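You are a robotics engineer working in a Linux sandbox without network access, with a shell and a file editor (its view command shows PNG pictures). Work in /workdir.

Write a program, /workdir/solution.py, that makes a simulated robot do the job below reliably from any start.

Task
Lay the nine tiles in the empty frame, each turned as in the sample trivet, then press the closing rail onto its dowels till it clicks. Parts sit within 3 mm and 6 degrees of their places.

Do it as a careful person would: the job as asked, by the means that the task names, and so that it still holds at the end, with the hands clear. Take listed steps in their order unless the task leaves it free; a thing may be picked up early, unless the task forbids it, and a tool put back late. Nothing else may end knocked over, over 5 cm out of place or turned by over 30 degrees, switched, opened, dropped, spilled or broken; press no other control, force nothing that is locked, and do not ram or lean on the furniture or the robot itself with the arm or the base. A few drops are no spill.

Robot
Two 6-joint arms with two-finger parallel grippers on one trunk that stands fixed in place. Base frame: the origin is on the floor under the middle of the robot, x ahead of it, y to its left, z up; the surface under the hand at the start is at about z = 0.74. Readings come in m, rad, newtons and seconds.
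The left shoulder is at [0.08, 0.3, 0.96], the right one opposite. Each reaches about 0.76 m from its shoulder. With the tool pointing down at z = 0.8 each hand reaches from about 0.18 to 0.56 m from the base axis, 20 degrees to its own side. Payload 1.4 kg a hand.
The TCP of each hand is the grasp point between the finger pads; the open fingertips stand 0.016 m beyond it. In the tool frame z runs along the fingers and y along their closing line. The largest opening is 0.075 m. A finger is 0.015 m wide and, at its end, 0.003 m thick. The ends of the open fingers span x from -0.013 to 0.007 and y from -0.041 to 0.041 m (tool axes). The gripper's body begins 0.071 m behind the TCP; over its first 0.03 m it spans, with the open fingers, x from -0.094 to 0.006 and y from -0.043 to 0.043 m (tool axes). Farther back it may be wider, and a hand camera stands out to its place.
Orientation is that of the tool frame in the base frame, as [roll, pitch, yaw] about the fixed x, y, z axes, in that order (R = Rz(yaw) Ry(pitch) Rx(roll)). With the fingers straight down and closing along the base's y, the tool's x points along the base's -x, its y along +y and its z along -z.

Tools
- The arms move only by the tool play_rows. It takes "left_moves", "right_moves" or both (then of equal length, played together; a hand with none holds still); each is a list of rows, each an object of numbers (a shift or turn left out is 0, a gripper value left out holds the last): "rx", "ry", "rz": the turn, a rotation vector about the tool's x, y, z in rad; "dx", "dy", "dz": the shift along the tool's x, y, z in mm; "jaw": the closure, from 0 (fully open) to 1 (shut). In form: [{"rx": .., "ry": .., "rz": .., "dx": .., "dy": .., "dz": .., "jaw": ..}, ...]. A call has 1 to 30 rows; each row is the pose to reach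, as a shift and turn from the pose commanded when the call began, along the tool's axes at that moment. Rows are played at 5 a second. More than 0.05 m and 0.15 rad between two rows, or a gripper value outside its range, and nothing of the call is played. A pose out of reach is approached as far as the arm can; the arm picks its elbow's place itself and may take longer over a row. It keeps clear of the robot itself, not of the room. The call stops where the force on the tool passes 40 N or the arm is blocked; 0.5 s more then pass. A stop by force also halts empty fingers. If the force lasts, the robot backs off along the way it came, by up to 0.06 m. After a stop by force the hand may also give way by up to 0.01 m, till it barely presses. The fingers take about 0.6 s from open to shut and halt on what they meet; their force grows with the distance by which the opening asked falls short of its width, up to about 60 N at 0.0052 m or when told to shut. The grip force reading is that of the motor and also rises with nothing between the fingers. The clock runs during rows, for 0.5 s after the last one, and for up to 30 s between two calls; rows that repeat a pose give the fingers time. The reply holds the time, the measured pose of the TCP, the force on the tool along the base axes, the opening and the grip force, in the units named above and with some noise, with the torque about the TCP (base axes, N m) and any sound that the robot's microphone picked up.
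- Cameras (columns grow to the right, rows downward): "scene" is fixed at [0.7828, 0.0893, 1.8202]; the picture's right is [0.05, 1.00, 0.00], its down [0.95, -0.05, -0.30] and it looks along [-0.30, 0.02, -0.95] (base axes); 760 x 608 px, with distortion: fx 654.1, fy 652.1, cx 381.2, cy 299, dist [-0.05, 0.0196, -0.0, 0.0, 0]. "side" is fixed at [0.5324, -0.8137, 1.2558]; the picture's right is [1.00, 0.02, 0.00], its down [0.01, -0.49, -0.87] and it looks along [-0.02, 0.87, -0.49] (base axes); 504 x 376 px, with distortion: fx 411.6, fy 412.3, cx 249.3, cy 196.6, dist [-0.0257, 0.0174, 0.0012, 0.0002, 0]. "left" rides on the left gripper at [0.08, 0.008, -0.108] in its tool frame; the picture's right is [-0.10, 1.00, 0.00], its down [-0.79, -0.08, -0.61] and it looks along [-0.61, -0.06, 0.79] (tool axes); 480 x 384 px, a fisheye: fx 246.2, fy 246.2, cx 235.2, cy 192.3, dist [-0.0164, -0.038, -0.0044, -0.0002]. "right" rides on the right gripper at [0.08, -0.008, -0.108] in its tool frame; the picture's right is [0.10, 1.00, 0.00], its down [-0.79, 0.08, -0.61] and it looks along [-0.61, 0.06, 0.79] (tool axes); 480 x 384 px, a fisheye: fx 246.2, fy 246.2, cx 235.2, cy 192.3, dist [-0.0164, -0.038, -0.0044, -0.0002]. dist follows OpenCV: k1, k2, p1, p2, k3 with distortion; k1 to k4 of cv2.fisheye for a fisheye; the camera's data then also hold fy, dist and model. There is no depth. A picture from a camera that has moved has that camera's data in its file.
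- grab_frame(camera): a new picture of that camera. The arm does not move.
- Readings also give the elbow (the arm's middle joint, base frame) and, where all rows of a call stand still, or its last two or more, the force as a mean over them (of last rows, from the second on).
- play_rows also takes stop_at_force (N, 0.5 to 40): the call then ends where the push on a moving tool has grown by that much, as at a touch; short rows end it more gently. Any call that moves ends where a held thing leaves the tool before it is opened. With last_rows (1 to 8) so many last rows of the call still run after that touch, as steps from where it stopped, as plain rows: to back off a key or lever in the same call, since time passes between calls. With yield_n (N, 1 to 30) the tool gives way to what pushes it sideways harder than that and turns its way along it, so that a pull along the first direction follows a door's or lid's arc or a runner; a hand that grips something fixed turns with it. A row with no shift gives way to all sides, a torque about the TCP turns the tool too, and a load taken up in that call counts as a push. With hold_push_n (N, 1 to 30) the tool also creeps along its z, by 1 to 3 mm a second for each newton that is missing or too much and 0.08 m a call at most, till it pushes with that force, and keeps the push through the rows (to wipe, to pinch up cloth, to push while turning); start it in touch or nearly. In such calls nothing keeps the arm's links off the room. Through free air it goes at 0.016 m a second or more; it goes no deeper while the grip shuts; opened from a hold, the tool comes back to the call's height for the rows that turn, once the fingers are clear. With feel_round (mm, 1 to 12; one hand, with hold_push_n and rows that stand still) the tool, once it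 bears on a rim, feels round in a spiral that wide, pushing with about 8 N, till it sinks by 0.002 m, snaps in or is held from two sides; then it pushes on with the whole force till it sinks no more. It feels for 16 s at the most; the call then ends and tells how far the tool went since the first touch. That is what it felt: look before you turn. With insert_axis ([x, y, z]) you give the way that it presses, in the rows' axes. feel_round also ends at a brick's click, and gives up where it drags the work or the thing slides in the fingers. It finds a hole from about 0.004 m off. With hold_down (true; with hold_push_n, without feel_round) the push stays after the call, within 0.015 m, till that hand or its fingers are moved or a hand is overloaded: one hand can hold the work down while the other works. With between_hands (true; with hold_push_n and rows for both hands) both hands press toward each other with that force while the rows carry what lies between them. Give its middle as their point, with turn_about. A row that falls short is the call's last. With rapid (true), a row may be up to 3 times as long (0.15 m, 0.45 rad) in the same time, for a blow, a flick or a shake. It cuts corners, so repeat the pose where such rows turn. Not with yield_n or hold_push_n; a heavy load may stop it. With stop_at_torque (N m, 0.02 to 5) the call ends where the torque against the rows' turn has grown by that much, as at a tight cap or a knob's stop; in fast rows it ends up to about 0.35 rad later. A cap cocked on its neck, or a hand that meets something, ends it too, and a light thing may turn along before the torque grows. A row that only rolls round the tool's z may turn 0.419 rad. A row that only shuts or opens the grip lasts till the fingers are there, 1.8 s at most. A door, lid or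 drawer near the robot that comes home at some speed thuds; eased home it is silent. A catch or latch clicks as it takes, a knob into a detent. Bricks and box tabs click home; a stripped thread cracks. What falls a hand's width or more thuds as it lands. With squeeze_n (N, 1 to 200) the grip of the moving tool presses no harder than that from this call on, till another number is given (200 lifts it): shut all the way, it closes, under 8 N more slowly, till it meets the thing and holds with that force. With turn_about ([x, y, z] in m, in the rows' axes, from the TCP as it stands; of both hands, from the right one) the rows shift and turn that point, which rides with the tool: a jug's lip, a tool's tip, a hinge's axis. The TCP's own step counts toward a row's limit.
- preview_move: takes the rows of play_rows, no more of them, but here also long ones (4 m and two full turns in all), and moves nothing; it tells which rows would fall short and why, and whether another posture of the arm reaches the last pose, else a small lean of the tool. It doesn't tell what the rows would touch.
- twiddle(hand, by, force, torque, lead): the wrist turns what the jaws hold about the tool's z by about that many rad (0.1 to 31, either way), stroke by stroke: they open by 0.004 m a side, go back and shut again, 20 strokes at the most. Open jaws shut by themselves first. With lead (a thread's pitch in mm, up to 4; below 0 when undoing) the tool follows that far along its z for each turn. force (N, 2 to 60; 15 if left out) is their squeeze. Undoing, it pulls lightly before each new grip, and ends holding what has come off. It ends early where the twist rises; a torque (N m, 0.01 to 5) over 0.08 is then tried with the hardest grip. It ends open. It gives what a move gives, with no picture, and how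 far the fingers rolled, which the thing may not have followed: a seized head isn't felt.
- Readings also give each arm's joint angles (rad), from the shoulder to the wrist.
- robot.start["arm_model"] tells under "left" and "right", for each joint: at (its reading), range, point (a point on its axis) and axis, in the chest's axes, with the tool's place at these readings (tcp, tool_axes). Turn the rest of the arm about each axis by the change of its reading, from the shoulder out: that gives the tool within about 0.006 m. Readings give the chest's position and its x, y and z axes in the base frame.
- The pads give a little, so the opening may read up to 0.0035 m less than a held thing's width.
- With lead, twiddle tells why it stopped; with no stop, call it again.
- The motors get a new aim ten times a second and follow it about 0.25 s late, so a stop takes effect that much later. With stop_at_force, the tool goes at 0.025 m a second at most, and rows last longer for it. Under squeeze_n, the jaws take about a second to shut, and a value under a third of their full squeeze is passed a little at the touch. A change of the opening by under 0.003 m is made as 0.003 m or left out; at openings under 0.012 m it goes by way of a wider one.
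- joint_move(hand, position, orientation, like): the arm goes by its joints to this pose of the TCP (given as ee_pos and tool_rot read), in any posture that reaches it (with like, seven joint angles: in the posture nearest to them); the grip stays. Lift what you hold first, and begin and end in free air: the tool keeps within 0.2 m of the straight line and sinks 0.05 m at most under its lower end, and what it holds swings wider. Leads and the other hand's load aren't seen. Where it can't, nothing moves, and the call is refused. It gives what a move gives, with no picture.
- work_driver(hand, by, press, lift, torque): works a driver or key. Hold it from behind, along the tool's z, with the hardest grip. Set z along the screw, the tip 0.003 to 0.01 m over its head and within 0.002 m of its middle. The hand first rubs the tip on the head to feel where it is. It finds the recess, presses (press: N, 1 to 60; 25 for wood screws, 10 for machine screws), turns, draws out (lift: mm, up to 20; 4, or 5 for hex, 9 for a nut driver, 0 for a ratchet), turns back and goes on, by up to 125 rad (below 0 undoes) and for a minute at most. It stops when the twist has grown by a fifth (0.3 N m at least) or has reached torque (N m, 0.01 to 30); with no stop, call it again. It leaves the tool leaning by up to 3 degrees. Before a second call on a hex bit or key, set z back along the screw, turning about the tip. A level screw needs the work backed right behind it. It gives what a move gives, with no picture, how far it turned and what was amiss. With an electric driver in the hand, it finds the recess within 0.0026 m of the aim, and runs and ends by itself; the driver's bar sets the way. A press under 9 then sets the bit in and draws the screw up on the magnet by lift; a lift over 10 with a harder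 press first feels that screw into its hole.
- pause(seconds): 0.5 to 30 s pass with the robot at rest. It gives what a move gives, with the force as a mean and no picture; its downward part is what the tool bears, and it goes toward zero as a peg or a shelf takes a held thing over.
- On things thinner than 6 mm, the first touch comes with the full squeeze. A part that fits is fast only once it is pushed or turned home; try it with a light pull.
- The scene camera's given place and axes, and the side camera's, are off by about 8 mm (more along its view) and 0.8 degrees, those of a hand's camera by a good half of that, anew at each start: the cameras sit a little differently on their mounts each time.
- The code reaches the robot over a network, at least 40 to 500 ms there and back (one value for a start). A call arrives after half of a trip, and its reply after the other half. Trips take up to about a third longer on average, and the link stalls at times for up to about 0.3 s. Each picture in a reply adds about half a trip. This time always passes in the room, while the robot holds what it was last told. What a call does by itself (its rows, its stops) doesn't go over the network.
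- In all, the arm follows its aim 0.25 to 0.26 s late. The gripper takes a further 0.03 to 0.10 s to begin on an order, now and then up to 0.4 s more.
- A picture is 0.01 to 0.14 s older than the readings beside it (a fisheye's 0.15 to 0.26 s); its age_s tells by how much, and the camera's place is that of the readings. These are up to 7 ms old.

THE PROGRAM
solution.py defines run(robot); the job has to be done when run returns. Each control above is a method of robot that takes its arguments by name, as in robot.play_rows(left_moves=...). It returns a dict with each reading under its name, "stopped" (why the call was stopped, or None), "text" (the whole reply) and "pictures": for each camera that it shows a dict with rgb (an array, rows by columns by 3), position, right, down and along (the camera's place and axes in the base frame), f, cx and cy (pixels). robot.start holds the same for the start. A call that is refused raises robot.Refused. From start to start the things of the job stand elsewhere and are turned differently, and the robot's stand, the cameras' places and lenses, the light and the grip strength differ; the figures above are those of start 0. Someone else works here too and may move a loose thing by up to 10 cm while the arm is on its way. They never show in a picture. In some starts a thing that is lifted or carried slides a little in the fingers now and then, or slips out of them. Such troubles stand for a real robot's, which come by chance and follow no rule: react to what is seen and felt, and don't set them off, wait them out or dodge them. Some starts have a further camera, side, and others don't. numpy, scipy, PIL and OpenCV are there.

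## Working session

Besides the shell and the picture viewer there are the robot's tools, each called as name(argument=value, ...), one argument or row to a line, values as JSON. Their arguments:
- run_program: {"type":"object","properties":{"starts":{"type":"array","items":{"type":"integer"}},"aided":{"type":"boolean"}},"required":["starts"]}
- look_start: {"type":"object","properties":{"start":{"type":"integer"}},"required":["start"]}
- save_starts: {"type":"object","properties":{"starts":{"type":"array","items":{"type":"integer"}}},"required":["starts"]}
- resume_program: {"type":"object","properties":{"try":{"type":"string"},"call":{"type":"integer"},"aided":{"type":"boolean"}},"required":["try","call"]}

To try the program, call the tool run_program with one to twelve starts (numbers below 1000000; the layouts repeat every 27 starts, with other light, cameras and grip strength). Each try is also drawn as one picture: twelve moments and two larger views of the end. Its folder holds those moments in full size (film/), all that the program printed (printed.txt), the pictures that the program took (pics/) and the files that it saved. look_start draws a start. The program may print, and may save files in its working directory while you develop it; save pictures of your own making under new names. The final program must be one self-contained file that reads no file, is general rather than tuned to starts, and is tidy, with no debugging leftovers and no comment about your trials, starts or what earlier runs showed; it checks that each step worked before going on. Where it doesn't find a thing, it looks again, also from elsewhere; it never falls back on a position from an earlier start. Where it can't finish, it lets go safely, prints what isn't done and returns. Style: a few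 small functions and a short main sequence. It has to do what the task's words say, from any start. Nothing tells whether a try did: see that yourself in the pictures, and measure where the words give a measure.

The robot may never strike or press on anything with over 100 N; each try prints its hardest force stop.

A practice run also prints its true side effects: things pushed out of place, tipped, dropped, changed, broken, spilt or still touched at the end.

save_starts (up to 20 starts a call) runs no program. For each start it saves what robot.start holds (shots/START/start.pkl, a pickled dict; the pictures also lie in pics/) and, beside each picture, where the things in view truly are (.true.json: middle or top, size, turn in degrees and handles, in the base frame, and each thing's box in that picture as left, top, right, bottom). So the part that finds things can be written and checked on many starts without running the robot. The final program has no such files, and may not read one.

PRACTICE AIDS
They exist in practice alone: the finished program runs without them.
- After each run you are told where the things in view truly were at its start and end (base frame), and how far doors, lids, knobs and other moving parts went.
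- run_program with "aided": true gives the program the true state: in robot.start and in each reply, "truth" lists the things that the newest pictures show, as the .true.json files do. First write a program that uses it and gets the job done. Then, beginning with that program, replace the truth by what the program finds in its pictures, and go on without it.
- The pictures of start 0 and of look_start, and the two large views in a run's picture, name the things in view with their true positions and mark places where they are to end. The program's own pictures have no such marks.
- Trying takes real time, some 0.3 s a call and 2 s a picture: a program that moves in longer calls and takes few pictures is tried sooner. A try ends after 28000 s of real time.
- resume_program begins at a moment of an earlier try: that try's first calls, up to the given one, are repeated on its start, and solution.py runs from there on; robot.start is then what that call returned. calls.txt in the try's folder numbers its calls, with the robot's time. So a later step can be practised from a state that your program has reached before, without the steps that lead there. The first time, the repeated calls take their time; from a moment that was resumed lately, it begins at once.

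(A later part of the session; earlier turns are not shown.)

run_program(
  starts=[21,48,75,17,2,5,7,23],
  aided=true,
)

```text
start 21: the program ran to its end; ended at 154 s after 62 calls; force stops 0; side effects: none; picture: runs/022_start21/film.png
truly, at the start (base frame, m): green tile middle [0.524, 0.457, 0.745], turned 101.0 degrees; yellow tile middle [0.474, -0.101, 0.745], turned 3.0 degrees; blue tile middle [0.328, 0.265, 0.745], turned -110.0 degrees; yellow tile middle [0.367, -0.159, 0.745], turned 12.0 degrees; blue tile middle [0.529, -0.289, 0.745], turned 130.0 degrees; yellow tile middle [0.495, 0.302, 0.745], turned 134.0 degrees; blue tile middle [0.728, 0.277, 0.745], turned 11.0 degrees; yellow tile middle [0.46, 0.198, 0.745], turned 135.0 degrees; blue tile middle [0.353, 0.46, 0.745], turned -178.0 degrees; closing rail middle [0.68, -0.173, 0.745], turned -41.0 degrees; empty trivet frame middle [0.48, 0.05, 0.75], turned -90.0 degrees
truly, at the end (base frame, m): green tile middle [0.524, 0.457, 0.745], turned 101.0 degrees; yellow tile middle [0.474, -0.101, 0.745], turned 3.0 degrees; blue tile middle [0.328, 0.265, 0.745], turned -110.0 degrees; yellow tile middle [0.367, -0.159, 0.745], turned 12.0 degrees; blue tile middle [0.529, -0.289, 0.745], turned 130.0 degrees; yellow tile middle [0.495, 0.302, 0.745], turned 134.0 degrees; blue tile middle [0.728, 0.277, 0.745], turned 11.0 degrees; yellow tile middle [0.46, 0.198, 0.745], turned 135.0 degrees; blue tile middle [0.353, 0.46, 0.745], turned -178.0 degrees; closing rail middle [0.268, 0.002, 0.745], turned 90.0 degrees
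   16 mount [  7.5   1.6 -12.5] 0.69
   16     p2 frame ag 0.92 [-1.7 24.3 8.5 | 0.8 -1.6 3.3]
   20 mount [  7.3   1.8 -11.6] 0.74
   20     p4 frame ag 0.94 [-0.5 -2.8 -1.6 | 0.4 0.6 -0.0]
   27 bias [ 1.5 -7.2 -0.3] [-0.5  0.1  0.3  1.6  0.9  2.4]
   32 mount [-0.8  4.8 -0.9] 0.74
   32     p6 frame ag 0.95 [0.4 -10.5 10.7 | -0.8 -2.6 -4.4]
   36 mount [-0.9  4.8 -1.4] 0.67
   36     p8 frame ag 0.94 [-0.2 3.0 -1.2 | -0.3 0.1 0.3]
   42 bias [ 6.2 -8.   0.3] [-0.3  0.3  0.1  2.5  0.9  3.4]
   42 TRUE start [0.68, -0.173, 0.745] -41.0
   42 FOUND in view 0 (679.1 -186.3 751.0 y-41.2 t0.0)
   42 DRAG right (679.1 -186.3 751.0 y-41.2 t0.0) (557.0 -230.7 751.0 y-41.2 t0.0) lean 25
   60     p10 rail ag 1.00 [-1.7 -1.4 -1.6 | -1.4 -0.7 0.3]
   62     p11 rail ag 0.98 [-0.1 -0.7 -0.0 | -1.5 -0.4 -0.1]
   80 TRUE after planned drag [0.573, -0.214, 0.745] -37.0
   80 FOUND in view 0 (571.2 -226.6 751.0 y-37.8 t0.0)
   92     p13 rail ag 0.98 [-1.4 -0.1 4.3 | 0.3 -1.4 -1.1]
  107 TRUE before pick [0.572, -0.216, 0.745] -37.0
  107 FOUND in view 0 (569.5 -228.7 751.0 y-37.7 t0.0)
  107 PICK right (569.5 -228.7 751.0 y-37.7 t0.0) [-35.0 0.0 9.0 | 0.0 180.0 0.0]
  122     p15 rail ag 0.82 [-5.7 -2.1 43.8 | -1.6 3.5 -0.1]
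  122     p16 rail ag 0.98 [1.0 0.1 -3.1 | 0.1 3.8 -0.2]
  124     p17 rail ag 0.98 [0.6 -1.2 -0.5 | -0.0 -1.0 -0.1]
  127    gap asked 41.0 got 40.7 F 0.0
  134     p18 rail ag 0.75 [1.2 -0.0 -0.6 | -0.4 0.5 0.1]
  134    grip (-36.1 0.1 -6.7 y86.0 t179.4) gap 16.2 F 26.8
  154 TRUE end [0.268, 0.002, 0.745] 90.0
  154 FOUND in view 0 (266.8 -7.1 751.0 y-90.1 t0.0)

start 48: the program ran to its end; ended at 167 s after 68 calls; force stops 0; side effects: none; picture: runs/022_start48/film.png
truly, at the start (base frame, m): green tile middle [0.524, 0.457, 0.745], turned 101.0 degrees; yellow tile middle [0.474, -0.1, 0.745], turned 3.0 degrees; blue tile middle [0.328, 0.265, 0.745], turned -110.0 degrees; yellow tile middle [0.368, -0.158, 0.745], turned 12.0 degrees; blue tile middle [0.529, -0.289, 0.745], turned 130.0 degrees; yellow tile middle [0.494, 0.302, 0.745], turned 134.0 degrees; blue tile middle [0.728, 0.277, 0.745], turned 11.0 degrees; yellow tile middle [0.46, 0.198, 0.745], turned 135.0 degrees; blue tile middle [0.353, 0.461, 0.745], turned -178.0 degrees; closing rail middle [0.68, -0.173, 0.745], turned -41.0 degrees; empty trivet frame middle [0.48, 0.05, 0.75], turned -90.0 degrees
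truly, at the end (base frame, m): green tile middle [0.524, 0.457, 0.745], turned 101.0 degrees; yellow tile middle [0.474, -0.1, 0.745], turned 3.0 degrees; blue tile middle [0.328, 0.265, 0.745], turned -110.0 degrees; yellow tile middle [0.368, -0.158, 0.745], turned 12.0 degrees; blue tile middle [0.529, -0.289, 0.745], turned 130.0 degrees; yellow tile middle [0.494, 0.302, 0.745], turned 134.0 degrees; blue tile middle [0.728, 0.277, 0.745], turned 11.0 degrees; yellow tile middle [0.46, 0.198, 0.745], turned 135.0 degrees; blue tile middle [0.353, 0.461, 0.745], turned -178.0 degrees; closing rail middle [0.264, -0.01, 0.745], turned 90.0 degrees
   19 mount [-2.9  1.1  4.9] 0.75
   19     p2 frame ag 0.88 [-4.3 10.2 7.8 | 1.1 -1.6 2.3]
   23 mount [-2.8  0.9  5.1] 0.78
   23     p4 frame ag 0.91 [-1.3 -2.4 -1.7 | 0.4 0.7 -0.1]
   30 bias [7.  3.6 0.2] [-0.2  0.2  0.1  1.6  0.8  1.7]
   36 mount [ 1.6 -1.2  4.9] 0.83
   36     p6 frame ag 0.99 [-4.3 -23.3 10.5 | -0.4 -2.6 -5.6]
   39 mount [ 1.3 -1.   4.8] 0.77
   39     p8 frame ag 0.99 [-0.1 2.0 -1.4 | -0.2 0.1 0.1]
   46 bias [ 7.3  2.5 -0. ] [-0.7  0.3  0.2  2.3  0.9  4.3]
   46 TRUE start [0.68, -0.173, 0.745] -41.0
   46 FOUND in view 0 (681.4 -165.5 751.0 y-40.3 t0.0)
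   46 DRAG right (681.4 -165.5 751.0 y-40.3 t0.0) (559.3 -209.9 751.0 y-40.3 t0.0) lean 25
   64     p10 rail ag 1.00 [5.8 -3.6 -0.7 | -0.3 -1.4 0.5]
   66     p11 rail ag 0.98 [2.6 -2.2 0.7 | -1.0 -0.6 -0.2]
   84 TRUE after planned drag [0.575, -0.214, 0.745] -35.0
   84 FOUND in view 0 (577.4 -206.5 751.0 y-34.8 t0.0)
   97     p13 rail ag 0.98 [-5.0 -0.7 4.7 | -0.0 -1.1 -0.8]
  114 TRUE before pick [0.575, -0.215, 0.745] -35.0
  114 FOUND in view 0 (577.1 -207.0 751.0 y-34.9 t0.0)
  114 PICK right (577.1 -207.0 751.0 y-34.9 t0.0) [-35.0 0.0 9.0 | 0.0 180.0 0.0]
  129     p15 rail ag 0.77 NOT FOUND
  129     p16 rail ag 0.96 [1.8 -0.8 -3.8 | 0.6 3.4 -0.0]
  131     p17 rail ag 0.91 [0.3 -0.6 -0.5 | 0.1 0.1 -0.2]
  134    gap asked 41.0 got 42.2 F 0.0
  147     p18 rail ag 0.78 [-0.0 -0.2 -1.0 | -0.7 0.3 -0.5]
  147    grip (-34.9 0.0 -6.2 y129.2 t179.2) gap 16.0 F 29.0
  167 TRUE end [0.264, -0.01, 0.745] 90.0
  167 FOUND in view 0 (268.1 -4.7 751.0 y-90.0 t0.0)

start 75: the program ran to its end; ended at 175 s after 64 calls; force stops 0; side effects: none; picture: runs/022_start75/film.png
truly, at the start (base frame, m): green tile middle [0.524, 0.457, 0.745], turned 101.0 degrees; yellow tile middle [0.474, -0.101, 0.745], turned 3.0 degrees; blue tile middle [0.328, 0.265, 0.745], turned -110.0 degrees; yellow tile middle [0.367, -0.159, 0.745], turned 12.0 degrees; blue tile middle [0.529, -0.289, 0.745], turned 130.0 degrees; yellow tile middle [0.495, 0.302, 0.745], turned 134.0 degrees; blue tile middle [0.728, 0.277, 0.745], turned 11.0 degrees; yellow tile middle [0.46, 0.198, 0.745], turned 135.0 degrees; blue tile middle [0.353, 0.46, 0.745], turned -178.0 degrees; closing rail middle [0.68, -0.173, 0.745], turned -41.0 degrees; empty trivet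 frame middle [0.48, 0.05, 0.75], turned -90.0 degrees
truly, at the end (base frame, m): green tile middle [0.524, 0.457, 0.745], turned 101.0 degrees; yellow tile middle [0.474, -0.101, 0.745], turned 3.0 degrees; blue tile middle [0.328, 0.265, 0.745], turned -110.0 degrees; yellow tile middle [0.367, -0.159, 0.745], turned 12.0 degrees; blue tile middle [0.529, -0.289, 0.745], turned 130.0 degrees; yellow tile middle [0.495, 0.302, 0.745], turned 134.0 degrees; blue tile middle [0.728, 0.277, 0.745], turned 11.0 degrees; yellow tile middle [0.46, 0.198, 0.745], turned 135.0 degrees; blue tile middle [0.353, 0.46, 0.745], turned -178.0 degrees; closing rail middle [0.269, -0.007, 0.745], turned 89.0 degrees
   17 mount [-5.8  1.4  8.7] 0.62
   17     p2 frame ag 0.83 [-15.1 14.9 7.8 | 1.5 -1.2 2.5]
   22 mount [-6.3  1.3  9. ] 0.68
   22     p4 frame ag 0.88 [-0.2 -2.2 -1.4 | 0.7 0.3 -0.1]
   30 bias [14.8  2.7  0.3] [-0.4  0.2  0.1  1.8  1.3  1.5]
   36 mount [ 3.9  2.4 -3.4] 0.71
   36     p6 frame ag 0.99 [-13.3 -18.9 10.3 | -1.1 -2.3 -4.9]
   41 mount [ 3.4  2.2 -2. ] 0.66
   41     p8 frame ag 0.97 [0.0 2.1 -1.3 | -0.3 0.0 0.1]
   48 bias [16.  -2.3  0.3] [-0.7  0.3  0.1  2.4  1.3  3.5]
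   48 TRUE start [0.68, -0.173, 0.745] -41.0
   48 FOUND in view 0 (694.0 -169.5 751.0 y-39.7 t0.0)
   48 DRAG right (694.0 -169.5 751.0 y-39.7 t0.0) (571.9 -214.0 751.0 y-39.7 t0.0) lean 25
   67     p10 rail ag 1.00 [3.9 -8.2 -5.1 | 0.4 -0.4 -0.6]
   70     p11 rail ag 0.91 [1.6 -0.7 3.1 | -0.9 -1.4 0.3]
   87 TRUE after planned drag [0.573, -0.214, 0.745] -34.0
   87 FOUND in view 0 (588.2 -210.8 751.0 y-33.7 t0.0)
  100     p13 rail ag 0.98 [-4.6 -0.7 2.4 | -0.1 -0.5 -0.3]
  113 TRUE before pick [0.572, -0.215, 0.745] -34.0
  113 FOUND in view 0 (586.8 -212.3 751.0 y-33.6 t0.0)
  113 PICK right (586.8 -212.3 751.0 y-33.6 t0.0) [-35.0 0.0 9.0 | 0.0 180.0 0.0]
  128     p15 rail ag 0.68 NOT FOUND
  128     p16 rail ag 0.96 [0.3 0.6 -1.7 | 0.4 1.9 -0.1]
  131     p17 rail ag 0.94 [0.8 -0.6 0.6 | -0.5 0.4 -0.1]
  135    gap asked 41.0 got 41.9 F 0.1
  153     p18 rail ag 0.80 [-1.7 0.1 1.3 | -0.5 -0.1 0.0]
  153    grip (-33.3 0.0 -8.2 y-151.9 t179.5) gap 16.2 F 30.0
  174 TRUE end [0.269, -0.007, 0.745] 89.0
  174 FOUND in view 0 (283.1 -9.5 751.0 y-89.7 t0.0)

start 17: the program ran to its end; ended at 174 s after 63 calls; force stops 0; side effects: none; picture: runs/022_start17/film.png
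truly, at the start (base frame, m): green tile middle [0.402, 0.199, 0.745], turned 126.0 degrees; yellow tile middle [0.432, -0.189, 0.745], turned -21.0 degrees; blue tile middle [0.501, 0.15, 0.745], turned 81.0 degrees; yellow tile middle [0.628, -0.16, 0.745], turned 52.0 degrees; blue tile middle [0.453, -0.349, 0.745], turned 97.0 degrees; yellow tile middle [0.703, 0.245, 0.745], turned -44.0 degrees; blue tile middle [0.308, 0.007, 0.745], turned 97.0 degrees; yellow tile middle [0.587, 0.289, 0.745], turned 142.0 degrees; blue tile middle [0.449, 0.319, 0.745], turned 63.0 degrees; closing rail middle [0.665, -0.303, 0.745], turned -128.0 degrees
truly, at the end (base frame, m): green tile middle [0.402, 0.199, 0.745], turned 126.0 degrees; yellow tile middle [0.432, -0.189, 0.745], turned -21.0 degrees; blue tile middle [0.501, 0.15, 0.745], turned 81.0 degrees; yellow tile middle [0.628, -0.16, 0.745], turned 52.0 degrees; blue tile middle [0.453, -0.349, 0.745], turned 97.0 degrees; yellow tile middle [0.703, 0.245, 0.745], turned -44.0 degrees; blue tile middle [0.308, 0.007, 0.745], turned 97.0 degrees; yellow tile middle [0.587, 0.289, 0.745], turned 142.0 degrees; blue tile middle [0.449, 0.319, 0.745], turned 63.0 degrees; closing rail middle [0.269, 0.152, 0.745], turned -90.0 degrees
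   16 mount [0.3 0.2 1.8] 0.75
   16     p2 frame ag 0.20 NOT FOUND
   16     p2 frame ag 0.89 [5.8 17.5 21.5 | 2.8 -4.8 -0.5]
   22 mount [ 0.4 -0.   1.6] 0.78
   22     p4 frame ag 0.94 [-0.8 -1.1 -0.3 | 0.6 0.3 0.0]
   30 bias [17.2 -0.5  0.3] [-0.3  0.5  0.3  4.1 -0.6 -0.5]
   37 mount [-6.1  4.8  4.6] 0.73
   37     p6 frame ag 0.89 [-1.2 -4.4 -1.8 | -1.7 1.8 1.9]
   42 mount [-5.8  5.3  4.1] 0.73
   42     p8 frame ag 0.90 [2.0 3.7 -1.1 | -0.1 -0.2 -0.0]
   50 bias [-3.3 -0.3 -0. ] [ 0.2 -0.2 -0.  -0.3  1.5 -2.2]
   50 TRUE start [0.665, -0.303, 0.745] -128.0
   50 FOUND in view 0 (668.2 -301.4 751.0 y51.9 t0.0)
   50 DRAG right (668.2 -301.4 751.0 y51.9 t0.0) (611.8 -280.9 751.0 y51.9 t0.0) lean 25
   67     p10 rail ag 0.99 [-1.1 0.2 -2.5 | -0.8 -0.1 -0.1]
   69     p11 rail ag 0.92 [1.1 1.4 -0.3 | 0.9 0.2 0.2]
   84 TRUE after planned drag [0.623, -0.285, 0.745] -130.0
   84 FOUND in view 0 (626.4 -283.9 751.0 y49.5 t0.0)
   96     p13 rail ag 0.92 [0.4 -3.7 7.3 | -0.2 -3.2 0.1]
  110 TRUE before pick [0.622, -0.284, 0.745] -130.0
  110 FOUND in view 0 (625.1 -282.8 751.0 y49.6 t0.0)
  110 PICK right (625.1 -282.8 751.0 y49.6 t0.0) [-67.8 0.0 9.6 | 0.0 170.0 0.0]
  124     p15 rail ag 0.63 NOT FOUND
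  124     p16 rail ag 0.92 [-3.3 0.9 -5.1 | 0.4 4.6 0.1]
  128     p17 rail ag 0.89 [1.5 -0.1 -1.8 | 0.7 -0.5 -0.1]
  132    gap asked 41.0 got 42.1 F 0.0
  151     p18 rail ag 0.94 [-1.0 -0.4 -1.7 | -0.0 -0.1 -0.5]
  151    grip (-64.0 -0.2 -4.3 y0.9 t170.1) gap 16.1 F 26.7
  173 TRUE end [0.269, 0.152, 0.745] -90.0
  173 FOUND in view 0 (268.8 156.3 751.0 y90.4 t0.0)

start 2: the program ran to its end; ended at 132 s after 49 calls; force stops 0; side effects: none; picture: runs/022_start2/film.png
truly, at the start (base frame, m): green tile middle [0.644, 0.102, 0.745], turned -78.0 degrees; yellow tile middle [0.568, -0.455, 0.745], turned -162.0 degrees; blue tile middle [0.423, 0.252, 0.745], turned 108.0 degrees; yellow tile middle [0.509, -0.211, 0.745], turned 170.0 degrees; blue tile middle [0.494, -0.35, 0.745], turned -109.0 degrees; yellow tile middle [0.425, 0.377, 0.745], turned 157.0 degrees; blue tile middle [0.252, 0.069, 0.745], turned -157.0 degrees; yellow tile middle [0.381, 0.135, 0.745], turned -58.0 degrees; blue tile middle [0.515, 0.295, 0.745], turned -61.0 degrees; closing rail middle [0.255, -0.209, 0.745], turned 134.0 degrees; empty trivet frame middle [0.48, -0.05, 0.75], turned -90.0 degrees
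truly, at the end (base frame, m): green tile middle [0.644, 0.102, 0.745], turned -78.0 degrees; yellow tile middle [0.568, -0.455, 0.745], turned -162.0 degrees; blue tile middle [0.423, 0.252, 0.745], turned 108.0 degrees; yellow tile middle [0.509, -0.211, 0.745], turned 170.0 degrees; blue tile middle [0.494, -0.35, 0.745], turned -109.0 degrees; yellow tile middle [0.425, 0.377, 0.745], turned 157.0 degrees; blue tile middle [0.252, 0.069, 0.745], turned -157.0 degrees; yellow tile middle [0.381, 0.135, 0.745], turned -58.0 degrees; blue tile middle [0.515, 0.295, 0.745], turned -61.0 degrees; closing rail middle [0.263, -0.088, 0.745], turned -180.0 degrees
   19 mount [ 6.1 -0.4 -1.9] 0.71
   19     p2 frame ag 0.87 [1.4 -0.1 -7.0 | 0.1 2.2 0.8]
   24 mount [ 5.6 -0.7 -1. ] 0.80
   24     p4 frame ag 0.94 [-0.5 -3.1 -1.0 | 0.0 0.4 0.1]
   31 bias [-13.    2.5  -0.2] [ 0.2 -0.2 -0.  -1.4  1.6  0.4]
   37 mount [ 2.   0.9 -1.9] 0.76
   37     p6 frame ag 0.90 [1.3 -16.2 10.9 | -3.4 -0.2 0.8]
   42 mount [ 2.2  1.1 -1.6] 0.70
   42     p8 frame ag 0.88 [0.3 2.9 -2.0 | -0.4 0.5 0.0]
   50 bias [ 2.5 -0.7 -0.3] [ 0.1  0.2  0.2  1.7  2.  -1.5]
   50 TRUE start [0.255, -0.209, 0.745] 134.0
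   50 FOUND in view 0 (250.3 -209.3 751.0 y-46.1 t0.0)
   70     p10 rail ag 0.38 [-0.2 0.2 4.5 | -0.1 2.8 0.5]
   85 TRUE before pick [0.254, -0.211, 0.745] 134.0
   85 FOUND in view 0 (248.3 -211.3 751.0 y-46.0 t0.0)
   85 PICK right (248.3 -211.3 751.0 y-46.0 t0.0) [-0.0 0.0 10.0 | 0.0 180.0 0.0]
  101     p12 rail ag 0.55 NOT FOUND
  101     p13 rail ag 0.86 [0.3 -0.8 -1.6 | 0.1 1.9 -0.1]
  104     p14 rail ag 0.86 [-1.5 0.3 -2.3 | 0.2 -1.0 -0.1]
  108    gap asked 41.0 got 40.6 F 0.0
  116     p15 rail ag 0.73 [-0.3 -0.1 -1.2 | 0.1 -2.2 -0.1]
  116    grip (0.1 0.1 -4.8 y3.1 t177.8) gap 16.1 F 30.3
  131 TRUE end [0.263, -0.088, 0.745] -180.0
  131 FOUND in view 0 (259.3 -86.8 751.0 y0.4 t0.0)

start 5: the program ran to its end; ended at 113 s after 46 calls; force stops 0; side effects: none; picture: runs/022_start5/film.png
truly, at the start (base frame, m): green tile middle [0.427, 0.053, 0.745], turned -33.0 degrees; yellow tile middle [0.681, -0.244, 0.745], turned -164.0 degrees; blue tile middle [0.547, 0.166, 0.745], turned -4.0 degrees; yellow tile middle [0.694, -0.359, 0.745], turned 162.0 degrees; blue tile middle [0.564, -0.387, 0.745], turned 56.0 degrees; yellow tile middle [0.399, 0.305, 0.745], turned -172.0 degrees; blue tile middle [0.577, 0.292, 0.745], turned -7.0 degrees; yellow tile middle [0.319, 0.098, 0.745], turned -147.0 degrees; blue tile middle [0.586, 0.09, 0.745], turned -119.0 degrees; closing rail middle [0.379, -0.378, 0.745], turned 73.0 degrees; empty trivet frame middle [0.53, -0.1, 0.75], turned -90.0 degrees
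truly, at the end (base frame, m): green tile middle [0.427, 0.053, 0.745], turned -33.0 degrees; yellow tile middle [0.681, -0.244, 0.745], turned -164.0 degrees; blue tile middle [0.547, 0.166, 0.745], turned -4.0 degrees; yellow tile middle [0.694, -0.359, 0.745], turned 162.0 degrees; blue tile middle [0.564, -0.387, 0.745], turned 56.0 degrees; yellow tile middle [0.399, 0.305, 0.745], turned -172.0 degrees; blue tile middle [0.577, 0.292, 0.745], turned -7.0 degrees; yellow tile middle [0.319, 0.098, 0.745], turned -147.0 degrees; blue tile middle [0.586, 0.09, 0.745], turned -119.0 degrees; closing rail middle [0.31, -0.068, 0.745], turned 0.0 degrees
   16 mount [1.6 2.7 0.7] 0.65
   16     p2 frame ag 0.87 [26.5 -21.5 -13.9 | -0.5 3.2 -4.2]
   19 mount [1.7 2.5 0.8] 0.74
   19     p4 frame ag 0.92 [-0.7 -3.2 0.2 | -0.2 0.4 -0.1]
   25 bias [-36.5   1.6  -0.1] [ 0.9 -0.5  0.1 -2.7 -0.5 -3. ]
   32 mount [-10.    0.7   6.3] 0.79
   32     p6 frame ag 0.75 [29.4 -9.4 -1.2 | -0.8 1.6 1.1]
   36 mount [-9.6  0.4  6.2] 0.71
   36     p8 frame ag 0.86 [3.3 4.3 -2.1 | 0.8 -0.2 0.1]
   43 bias [-30.3   8.9  -1.1] [ 0.5 -0.2  0.2 -0.4  0.9 -1.1]
   43 TRUE start [0.379, -0.378, 0.745] 73.0
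   43 FOUND in view 0 (355.7 -364.8 751.0 y73.6 t0.0)
   59     p10 rail ag 0.66 [-0.7 0.5 1.4 | -0.3 0.0 0.6]
   71 TRUE before pick [0.378, -0.377, 0.745] 73.0
   71 FOUND in view 0 (354.8 -364.7 751.0 y73.6 t0.0)
   71 PICK right (354.8 -364.7 751.0 y73.6 t0.0) [-0.0 0.0 10.0 | 0.0 180.0 0.0]
   83     p12 rail ag 0.39 NOT FOUND
   83     p13 rail ag 0.74 [0.4 0.6 -2.6 | 0.8 0.3 0.1]
   85     p14 rail ag 0.73 [-1.1 0.0 -0.0 | 0.2 -0.0 0.1]
   88    gap asked 41.0 got 40.7 F 0.1
   94     p15 rail ag 0.70 [-1.7 0.0 0.1 | -0.5 -0.4 -0.3]
   94    grip (1.7 0.0 -6.1 y-103.5 t179.3) gap 16.3 F 26.5
  113 TRUE end [0.31, -0.068, 0.745] 0.0
  113 FOUND in view 0 (283.2 -58.4 751.0 y-0.0 t0.0)

start 7: the program ran to its end; ended at 124 s after 49 calls; force stops 0; side effects: none; picture: runs/022_start7/film.png
truly, at the start (base frame, m): green tile middle [0.419, 0.018, 0.745], turned 94.0 degrees; yellow tile middle [0.6, -0.357, 0.745], turned 142.0 degrees; blue tile middle [0.368, 0.212, 0.745], turned -65.0 degrees; yellow tile middle [0.491, -0.535, 0.745], turned 36.0 degrees; blue tile middle [0.317, -0.165, 0.745], turned 68.0 degrees; yellow tile middle [0.374, 0.102, 0.745], turned -176.0 degrees; blue tile middle [0.581, -0.005, 0.745], turned 4.0 degrees; yellow tile middle [0.629, -0.086, 0.745], turned -7.0 degrees; blue tile middle [0.611, 0.14, 0.745], turned -175.0 degrees; closing rail middle [0.38, -0.297, 0.745], turned -18.0 degrees; empty trivet frame middle [0.48, -0.15, 0.75], turned -90.0 degrees
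truly, at the end (base frame, m): green tile middle [0.419, 0.018, 0.745], turned 94.0 degrees; yellow tile middle [0.6, -0.357, 0.745], turned 142.0 degrees; blue tile middle [0.368, 0.212, 0.745], turned -65.0 degrees; yellow tile middle [0.491, -0.535, 0.745], turned 36.0 degrees; blue tile middle [0.317, -0.165, 0.745], turned 68.0 degrees; yellow tile middle [0.374, 0.102, 0.745], turned -176.0 degrees; blue tile middle [0.581, -0.005, 0.745], turned 4.0 degrees; yellow tile middle [0.629, -0.086, 0.745], turned -7.0 degrees; blue tile middle [0.611, 0.14, 0.745], turned -175.0 degrees; closing rail middle [0.281, -0.31, 0.745], turned 0.0 degrees; empty trivet frame middle [0.48, -0.15, 0.75], turned -90.0 degrees
   19 mount [-5.8  1.9  0.4] 0.72
   19     p2 frame ag 0.85 [-18.4 11.0 -3.8 | 0.7 1.1 0.1]
   23 mount [-5.9  1.3  0.4] 0.73
   23     p4 frame ag 0.91 [-0.9 -1.8 -0.6 | 0.3 0.1 -0.2]
   30 bias [11.1 -5.5  0.4] [-0.2 -0.1 -0.2 -0.6  1.  -0.5]
   38 mount [ 7.7  2.3 -3.7] 0.78
   38     p6 frame ag 0.85 [-18.6 -17.8 24.0 | -6.4 -0.9 2.5]
   43 mount [ 7.8  2.9 -3.6] 0.69
   43     p8 frame ag 0.89 [0.5 0.9 -0.6 | -0.9 0.4 -0.1]
   52 bias [ 26.5 -11.4  -0.4] [-0.2  0.7  0.3  3.3  2.5 -3.6]
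   52 TRUE start [0.38, -0.297, 0.745] -18.0
   52 FOUND in view 0 (401.0 -305.3 751.0 y-17.5 t0.0)
   70     p10 rail ag 0.76 [-2.4 -2.0 3.2 | 0.1 -0.1 0.3]
   81 TRUE before pick [0.38, -0.299, 0.745] -18.0
   81 FOUND in view 0 (400.3 -307.7 751.0 y-17.6 t0.0)
   81 PICK right (400.3 -307.7 751.0 y-17.6 t0.0) [-0.0 0.0 10.0 | 0.0 180.0 0.0]
   94     p12 rail ag 0.52 NOT FOUND
   94     p13 rail ag 0.76 [-0.2 0.2 -3.0 | -0.2 1.8 0.1]
   97     p14 rail ag 0.86 [-1.0 0.5 0.2 | 0.1 0.3 0.2]
  100    gap asked 41.0 got 41.9 F 0.0
  109     p15 rail ag 0.76 [-2.6 0.2 -1.7 | -0.5 -1.2 -0.2]
  109    grip (2.5 -0.1 -4.3 y-47.1 t178.7) gap 16.3 F 25.8
  123 TRUE end [0.281, -0.31, 0.745] 0.0
  123 FOUND in view 0 (301.3 -318.3 751.0 y0.6 t0.0)

start 23: the program ran to its end; ended at 119 s after 48 calls; force stops 0; side effects: none; picture: runs/022_start23/film.png
truly, at the start (base frame, m): green tile middle [0.681, -0.023, 0.745], turned 11.0 degrees; yellow tile middle [0.564, -0.323, 0.745], turned 151.0 degrees; blue tile middle [0.391, 0.002, 0.745], turned 173.0 degrees; yellow tile middle [0.691, -0.343, 0.745], turned -38.0 degrees; blue tile middle [0.597, -0.417, 0.745], turned 3.0 degrees; yellow tile middle [0.484, 0.03, 0.745], turned 178.0 degrees; blue tile middle [0.338, -0.102, 0.745], turned 112.0 degrees; yellow tile middle [0.737, 0.145, 0.745], turned -105.0 degrees; blue tile middle [0.321, 0.091, 0.745], turned 127.0 degrees; closing rail middle [0.389, -0.357, 0.745], turned -116.0 degrees; empty trivet frame middle [0.53, -0.15, 0.75], turned -90.0 degrees
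truly, at the end (base frame, m): green tile middle [0.681, -0.023, 0.745], turned 11.0 degrees; yellow tile middle [0.564, -0.323, 0.745], turned 151.0 degrees; blue tile middle [0.391, 0.002, 0.745], turned 173.0 degrees; yellow tile middle [0.691, -0.343, 0.745], turned -38.0 degrees; blue tile middle [0.597, -0.417, 0.745], turned 3.0 degrees; yellow tile middle [0.484, 0.03, 0.745], turned 178.0 degrees; blue tile middle [0.338, -0.102, 0.745], turned 112.0 degrees; yellow tile middle [0.737, 0.145, 0.745], turned -105.0 degrees; blue tile middle [0.321, 0.091, 0.745], turned 127.0 degrees; closing rail middle [0.303, -0.251, 0.745], turned 180.0 degrees; empty trivet frame middle [0.53, -0.15, 0.75], turned -90.0 degrees
   15 mount [ 0.3  4.2 -4.3] 0.73
   15     p2 frame ag 0.95 [15.8 26.7 16.3 | -0.4 -4.6 2.8]
   19 mount [ 0.1  4.4 -4.5] 0.73
   19     p4 frame ag 0.89 [-0.5 0.2 -2.0 | 0.6 0.4 0.1]
   25 bias [  4.2 -13.8   0.7] [-0.6  0.2  0.3  3.6 -0.2  2.4]
   33 mount [-4.3 -1.6 -3.5] 0.81
   33     p6 frame ag 0.92 [9.5 -4.0 16.9 | -3.4 -1.5 0.5]
   38 mount [-4.4 -1.1 -3.4] 0.75
   38     p8 frame ag 0.90 [3.1 3.2 -1.4 | -0.1 0.3 -0.1]
   47 bias [ -0.3 -11.7  -0.5] [ 0.2  0.5  0.3  2.4  0.9 -0.8]
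   47 TRUE start [0.389, -0.357, 0.745] -116.0
   47 FOUND in view 0 (379.3 -386.2 751.0 y64.5 t0.0)
   64     p10 rail ag 0.83 [14.2 7.5 5.0 | 0.5 1.1 -0.0]
   76 TRUE before pick [0.386, -0.355, 0.745] -115.0
   76 FOUND in view 0 (376.3 -384.2 751.0 y64.9 t0.0)
   76 PICK right (376.3 -384.2 751.0 y64.9 t0.0) [-0.0 0.0 10.0 | 0.0 180.0 0.0]
   89     p12 rail ag 0.66 NOT FOUND
   89     p13 rail ag 0.91 [1.5 0.4 -1.8 | -0.7 2.3 0.0]
   91     p14 rail ag 0.90 [-1.7 1.2 -2.6 | -0.0 -0.6 0.1]
   95    gap asked 41.0 got 42.0 F 0.0
  102     p15 rail ag 0.37 [4.6 -0.2 -2.3 | 0.3 0.2 0.3]
  102    grip (-4.6 0.2 -3.7 y-105.6 t179.6) gap 16.2 F 30.0
  118 TRUE end [0.303, -0.251, 0.745] 180.0
  118 FOUND in view 0 (292.4 -279.9 751.0 y-0.0 t0.0)
```

```bash
cd /workdir; for s in 21 48 75 17 2 5 7 23; do echo == $s; grep -E "TRUE|DRAG|FAILED|TEXT|FOUND in|PICK|Error| rail " runs/022_start$s/printed.txt | head -40 | cut -c1-120; done
```

```text
== 21
   42 TRUE start [0.68, -0.173, 0.745] -41.0
   42 FOUND in view 0 (679.1 -186.3 751.0 y-41.2 t0.0)
   42 DRAG right (679.1 -186.3 751.0 y-41.2 t0.0) (557.0 -230.7 751.0 y-41.2 t0.0) lean 25
   60     p10 rail ag 1.00 [-1.7 -1.4 -1.6 | -1.4 -0.7 0.3]
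   62     p11 rail ag 0.98 [-0.1 -0.7 -0.0 | -1.5 -0.4 -0.1]
   80 TRUE after planned drag [0.573, -0.214, 0.745] -37.0
   80 FOUND in view 0 (571.2 -226.6 751.0 y-37.8 t0.0)
   92     p13 rail ag 0.98 [-1.4 -0.1 4.3 | 0.3 -1.4 -1.1]
  107 TRUE before pick [0.572, -0.216, 0.745] -37.0
  107 FOUND in view 0 (569.5 -228.7 751.0 y-37.7 t0.0)
  107 PICK right (569.5 -228.7 751.0 y-37.7 t0.0) [-35.0 0.0 9.0 | 0.0 180.0 0.0]
  122     p15 rail ag 0.82 [-5.7 -2.1 43.8 | -1.6 3.5 -0.1]
  122     p16 rail ag 0.98 [1.0 0.1 -3.1 | 0.1 3.8 -0.2]
  124     p17 rail ag 0.98 [0.6 -1.2 -0.5 | -0.0 -1.0 -0.1]
  134     p18 rail ag 0.75 [1.2 -0.0 -0.6 | -0.4 0.5 0.1]
  154 TRUE end [0.268, 0.002, 0.745] 90.0
  154 FOUND in view 0 (266.8 -7.1 751.0 y-90.1 t0.0)
== 48
   46 TRUE start [0.68, -0.173, 0.745] -41.0
   46 FOUND in view 0 (681.4 -165.5 751.0 y-40.3 t0.0)
   46 DRAG right (681.4 -165.5 751.0 y-40.3 t0.0) (559.3 -209.9 751.0 y-40.3 t0.0) lean 25
   64     p10 rail ag 1.00 [5.8 -3.6 -0.7 | -0.3 -1.4 0.5]
   66     p11 rail ag 0.98 [2.6 -2.2 0.7 | -1.0 -0.6 -0.2]
   84 TRUE after planned drag [0.575, -0.214, 0.745] -35.0
   84 FOUND in view 0 (577.4 -206.5 751.0 y-34.8 t0.0)
   97     p13 rail ag 0.98 [-5.0 -0.7 4.7 | -0.0 -1.1 -0.8]
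  114 TRUE before pick [0.575, -0.215, 0.745] -35.0
  114 FOUND in view 0 (577.1 -207.0 751.0 y-34.9 t0.0)
  114 PICK right (577.1 -207.0 751.0 y-34.9 t0.0) [-35.0 0.0 9.0 | 0.0 180.0 0.0]
  129     p15 rail ag 0.77 NOT FOUND
  129     p16 rail ag 0.96 [1.8 -0.8 -3.8 | 0.6 3.4 -0.0]
  131     p17 rail ag 0.91 [0.3 -0.6 -0.5 | 0.1 0.1 -0.2]
  147     p18 rail ag 0.78 [-0.0 -0.2 -1.0 | -0.7 0.3 -0.5]
  167 TRUE end [0.264, -0.01, 0.745] 90.0
  167 FOUND in view 0 (268.1 -4.7 751.0 y-90.0 t0.0)
== 75
   48 TRUE start [0.68, -0.173, 0.745] -41.0
   48 FOUND in view 0 (694.0 -169.5 751.0 y-39.7 t0.0)
   48 DRAG right (694.0 -169.5 751.0 y-39.7 t0.0) (571.9 -214.0 751.0 y-39.7 t0.0) lean 25
   67     p10 rail ag 1.00 [3.9 -8.2 -5.1 | 0.4 -0.4 -0.6]
   70     p11 rail ag 0.91 [1.6 -0.7 3.1 | -0.9 -1.4 0.3]
   87 TRUE after planned drag [0.573, -0.214, 0.745] -34.0
   87 FOUND in view 0 (588.2 -210.8 751.0 y-33.7 t0.0)
  100     p13 rail ag 0.98 [-4.6 -0.7 2.4 | -0.1 -0.5 -0.3]
  113 TRUE before pick [0.572, -0.215, 0.745] -34.0
  113 FOUND in view 0 (586.8 -212.3 751.0 y-33.6 t0.0)
  113 PICK right (586.8 -212.3 751.0 y-33.6 t0.0) [-35.0 0.0 9.0 | 0.0 180.0 0.0]
  128     p15 rail ag 0.68 NOT FOUND
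  128     p16 rail ag 0.96 [0.3 0.6 -1.7 | 0.4 1.9 -0.1]
  131     p17 rail ag 0.94 [0.8 -0.6 0.6 | -0.5 0.4 -0.1]
  153     p18 rail ag 0.80 [-1.7 0.1 1.3 | -0.5 -0.1 0.0]
  174 TRUE end [0.269, -0.007, 0.745] 89.0
  174 FOUND in view 0 (283.1 -9.5 751.0 y-89.7 t0.0)
== 17
   50 TRUE start [0.665, -0.303, 0.745] -128.0
   50 FOUND in view 0 (668.2 -301.4 751.0 y51.9 t0.0)
   50 DRAG right (668.2 -301.4 751.0 y51.9 t0.0) (611.8 -280.9 751.0 y51.9 t0.0) lean 25
   67     p10 rail ag 0.99 [-1.1 0.2 -2.5 | -0.8 -0.1 -0.1]
   69     p11 rail ag 0.92 [1.1 1.4 -0.3 | 0.9 0.2 0.2]
   84 TRUE after planned drag [0.623, -0.285, 0.745] -130.0
   84 FOUND in view 0 (626.4 -283.9 751.0 y49.5 t0.0)
   96     p13 rail ag 0.92 [0.4 -3.7 7.3 | -0.2 -3.2 0.1]
  110 TRUE before pick [0.622, -0.284, 0.745] -130.0
  110 FOUND in view 0 (625.1 -282.8 751.0 y49.6 t0.0)
  110 PICK right (625.1 -282.8 751.0 y49.6 t0.0) [-67.8 0.0 9.6 | 0.0 170.0 0.0]
  124     p15 rail ag 0.63 NOT FOUND
  124     p16 rail ag 0.92 [-3.3 0.9 -5.1 | 0.4 4.6 0.1]
  128     p17 rail ag 0.89 [1.5 -0.1 -1.8 | 0.7 -0.5 -0.1]
  151     p18 rail ag 0.94 [-1.0 -0.4 -1.7 | -0.0 -0.1 -0.5]
  173 TRUE end [0.269, 0.152, 0.745] -90.0
  173 FOUND in view 0 (268.8 156.3 751.0 y90.4 t0.0)
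== 2
   50 TRUE start [0.255, -0.209, 0.745] 134.0
   50 FOUND in view 0 (250.3 -209.3 751.0 y-46.1 t0.0)
   70     p10 rail ag 0.38 [-0.2 0.2 4.5 | -0.1 2.8 0.5]
   85 TRUE before pick [0.254, -0.211, 0.745] 134.0
   85 FOUND in view 0 (248.3 -211.3 751.0 y-46.0 t0.0)
   85 PICK right (248.3 -211.3 751.0 y-46.0 t0.0) [-0.0 0.0 10.0 | 0.0 180.0 0.0]
  101     p12 rail ag 0.55 NOT FOUND
  101     p13 rail ag 0.86 [0.3 -0.8 -1.6 | 0.1 1.9 -0.1]
  104     p14 rail ag 0.86 [-1.5 0.3 -2.3 | 0.2 -1.0 -0.1]
  116     p15 rail ag 0.73 [-0.3 -0.1 -1.2 | 0.1 -2.2 -0.1]
  131 TRUE end [0.263, -0.088, 0.745] -180.0
  131 FOUND in view 0 (259.3 -86.8 751.0 y0.4 t0.0)
== 5
   43 TRUE start [0.379, -0.378, 0.745] 73.0
   43 FOUND in view 0 (355.7 -364.8 751.0 y73.6 t0.0)
   59     p10 rail ag 0.66 [-0.7 0.5 1.4 | -0.3 0.0 0.6]
   71 TRUE before pick [0.378, -0.377, 0.745] 73.0
   71 FOUND in view 0 (354.8 -364.7 751.0 y73.6 t0.0)
   71 PICK right (354.8 -364.7 751.0 y73.6 t0.0) [-0.0 0.0 10.0 | 0.0 180.0 0.0]
   83     p12 rail ag 0.39 NOT FOUND
   83     p13 rail ag 0.74 [0.4 0.6 -2.6 | 0.8 0.3 0.1]
   85     p14 rail ag 0.73 [-1.1 0.0 -0.0 | 0.2 -0.0 0.1]
   94     p15 rail ag 0.70 [-1.7 0.0 0.1 | -0.5 -0.4 -0.3]
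  113 TRUE end [0.31, -0.068, 0.745] 0.0
  113 FOUND in view 0 (283.2 -58.4 751.0 y-0.0 t0.0)
== 7
   52 TRUE start [0.38, -0.297, 0.745] -18.0
   52 FOUND in view 0 (401.0 -305.3 751.0 y-17.5 t0.0)
   70     p10 rail ag 0.76 [-2.4 -2.0 3.2 | 0.1 -0.1 0.3]
   81 TRUE before pick [0.38, -0.299, 0.745] -18.0
   81 FOUND in view 0 (400.3 -307.7 751.0 y-17.6 t0.0)
   81 PICK right (400.3 -307.7 751.0 y-17.6 t0.0) [-0.0 0.0 10.0 | 0.0 180.0 0.0]
   94     p12 rail ag 0.52 NOT FOUND
   94     p13 rail ag 0.76 [-0.2 0.2 -3.0 | -0.2 1.8 0.1]
   97     p14 rail ag 0.86 [-1.0 0.5 0.2 | 0.1 0.3 0.2]
  109     p15 rail ag 0.76 [-2.6 0.2 -1.7 | -0.5 -1.2 -0.2]
  123 TRUE end [0.281, -0.31, 0.745] 0.0
  123 FOUND in view 0 (301.3 -318.3 751.0 y0.6 t0.0)
== 23
   47 TRUE start [0.389, -0.357, 0.745] -116.0
   47 FOUND in view 0 (379.3 -386.2 751.0 y64.5 t0.0)
   64     p10 rail ag 0.83 [14.2 7.5 5.0 | 0.5 1.1 -0.0]
   76 TRUE before pick [0.386, -0.355, 0.745] -115.0
   76 FOUND in view 0 (376.3 -384.2 751.0 y64.9 t0.0)
   76 PICK right (376.3 -384.2 751.0 y64.9 t0.0) [-0.0 0.0 10.0 | 0.0 180.0 0.0]
   89     p12 rail ag 0.66 NOT FOUND
   89     p13 rail ag 0.91 [1.5 0.4 -1.8 | -0.7 2.3 0.0]
   91     p14 rail ag 0.90 [-1.7 1.2 -2.6 | -0.0 -0.6 0.1]
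  102     p15 rail ag 0.37 [4.6 -0.2 -2.3 | 0.3 0.2 0.3]
  118 TRUE end [0.303, -0.251, 0.745] 180.0
  118 FOUND in view 0 (292.4 -279.9 751.0 y-0.0 t0.0)
```

```bash
cd /workdir; ls; cat build.sh; wc -l src/*.py; ls runs | tail -20
```

```text
O.pkl
an1.py
build.sh
dev_shapes.py
e1.py
e2.py
exp_base.py
g.pkl
geo.pkl
keys.py
kin.py
lay.py
lib.py
m.py
mkres.py
modes.py
mont.py
p1.py
p2.py
pics
railset.pkl
runs
shots
solution.py
src
src_v1
src_v2
src_v3
src_v4
src_v5
start0
sub.py
t1.py
t10.py
t11.py
t12.py
t13.py
t14.py
t15.py
t16.py
t17.py
t18.py
t19.py
t2.py
t20.py
t21.py
t22.py
t23.py
t24.py
t25.py
t26.py
t27.py
t28.py
t29.py
t3.py
t30.py
t31.py
t32.py
t33.py
t34.py
t35.py
t36.py
t37.py
t4.py
t5.py
t6.py
t7.py
t8.py
t9.py
u1.py
u2.py
u3.py
v
vis0.py
x1.py
x2.py
x3.py
#!/bin/bash
# build.sh out.py [extra files]: joins the parts
out=$1; shift; cat /workdir/src/[a-y]_*.py "$@" > $out
   99 src/a_geom.py
  103 src/b_things.py
  244 src/c_vision.py
  258 src/d_arm.py
  153 src/e_map.py
  238 src/f_plan.py
  395 src/g_skills.py
  125 src/h_main.py
   79 src/z_dev.py
 1694 total
020_start71
020_start72
020_start73
020_start75
020_start77
020_start79
021_start17
021_start2
021_start21
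021_start48
021_start5
021_start75
022_start17
022_start2
022_start21
022_start23
022_start48
022_start5
022_start7
022_start75
```

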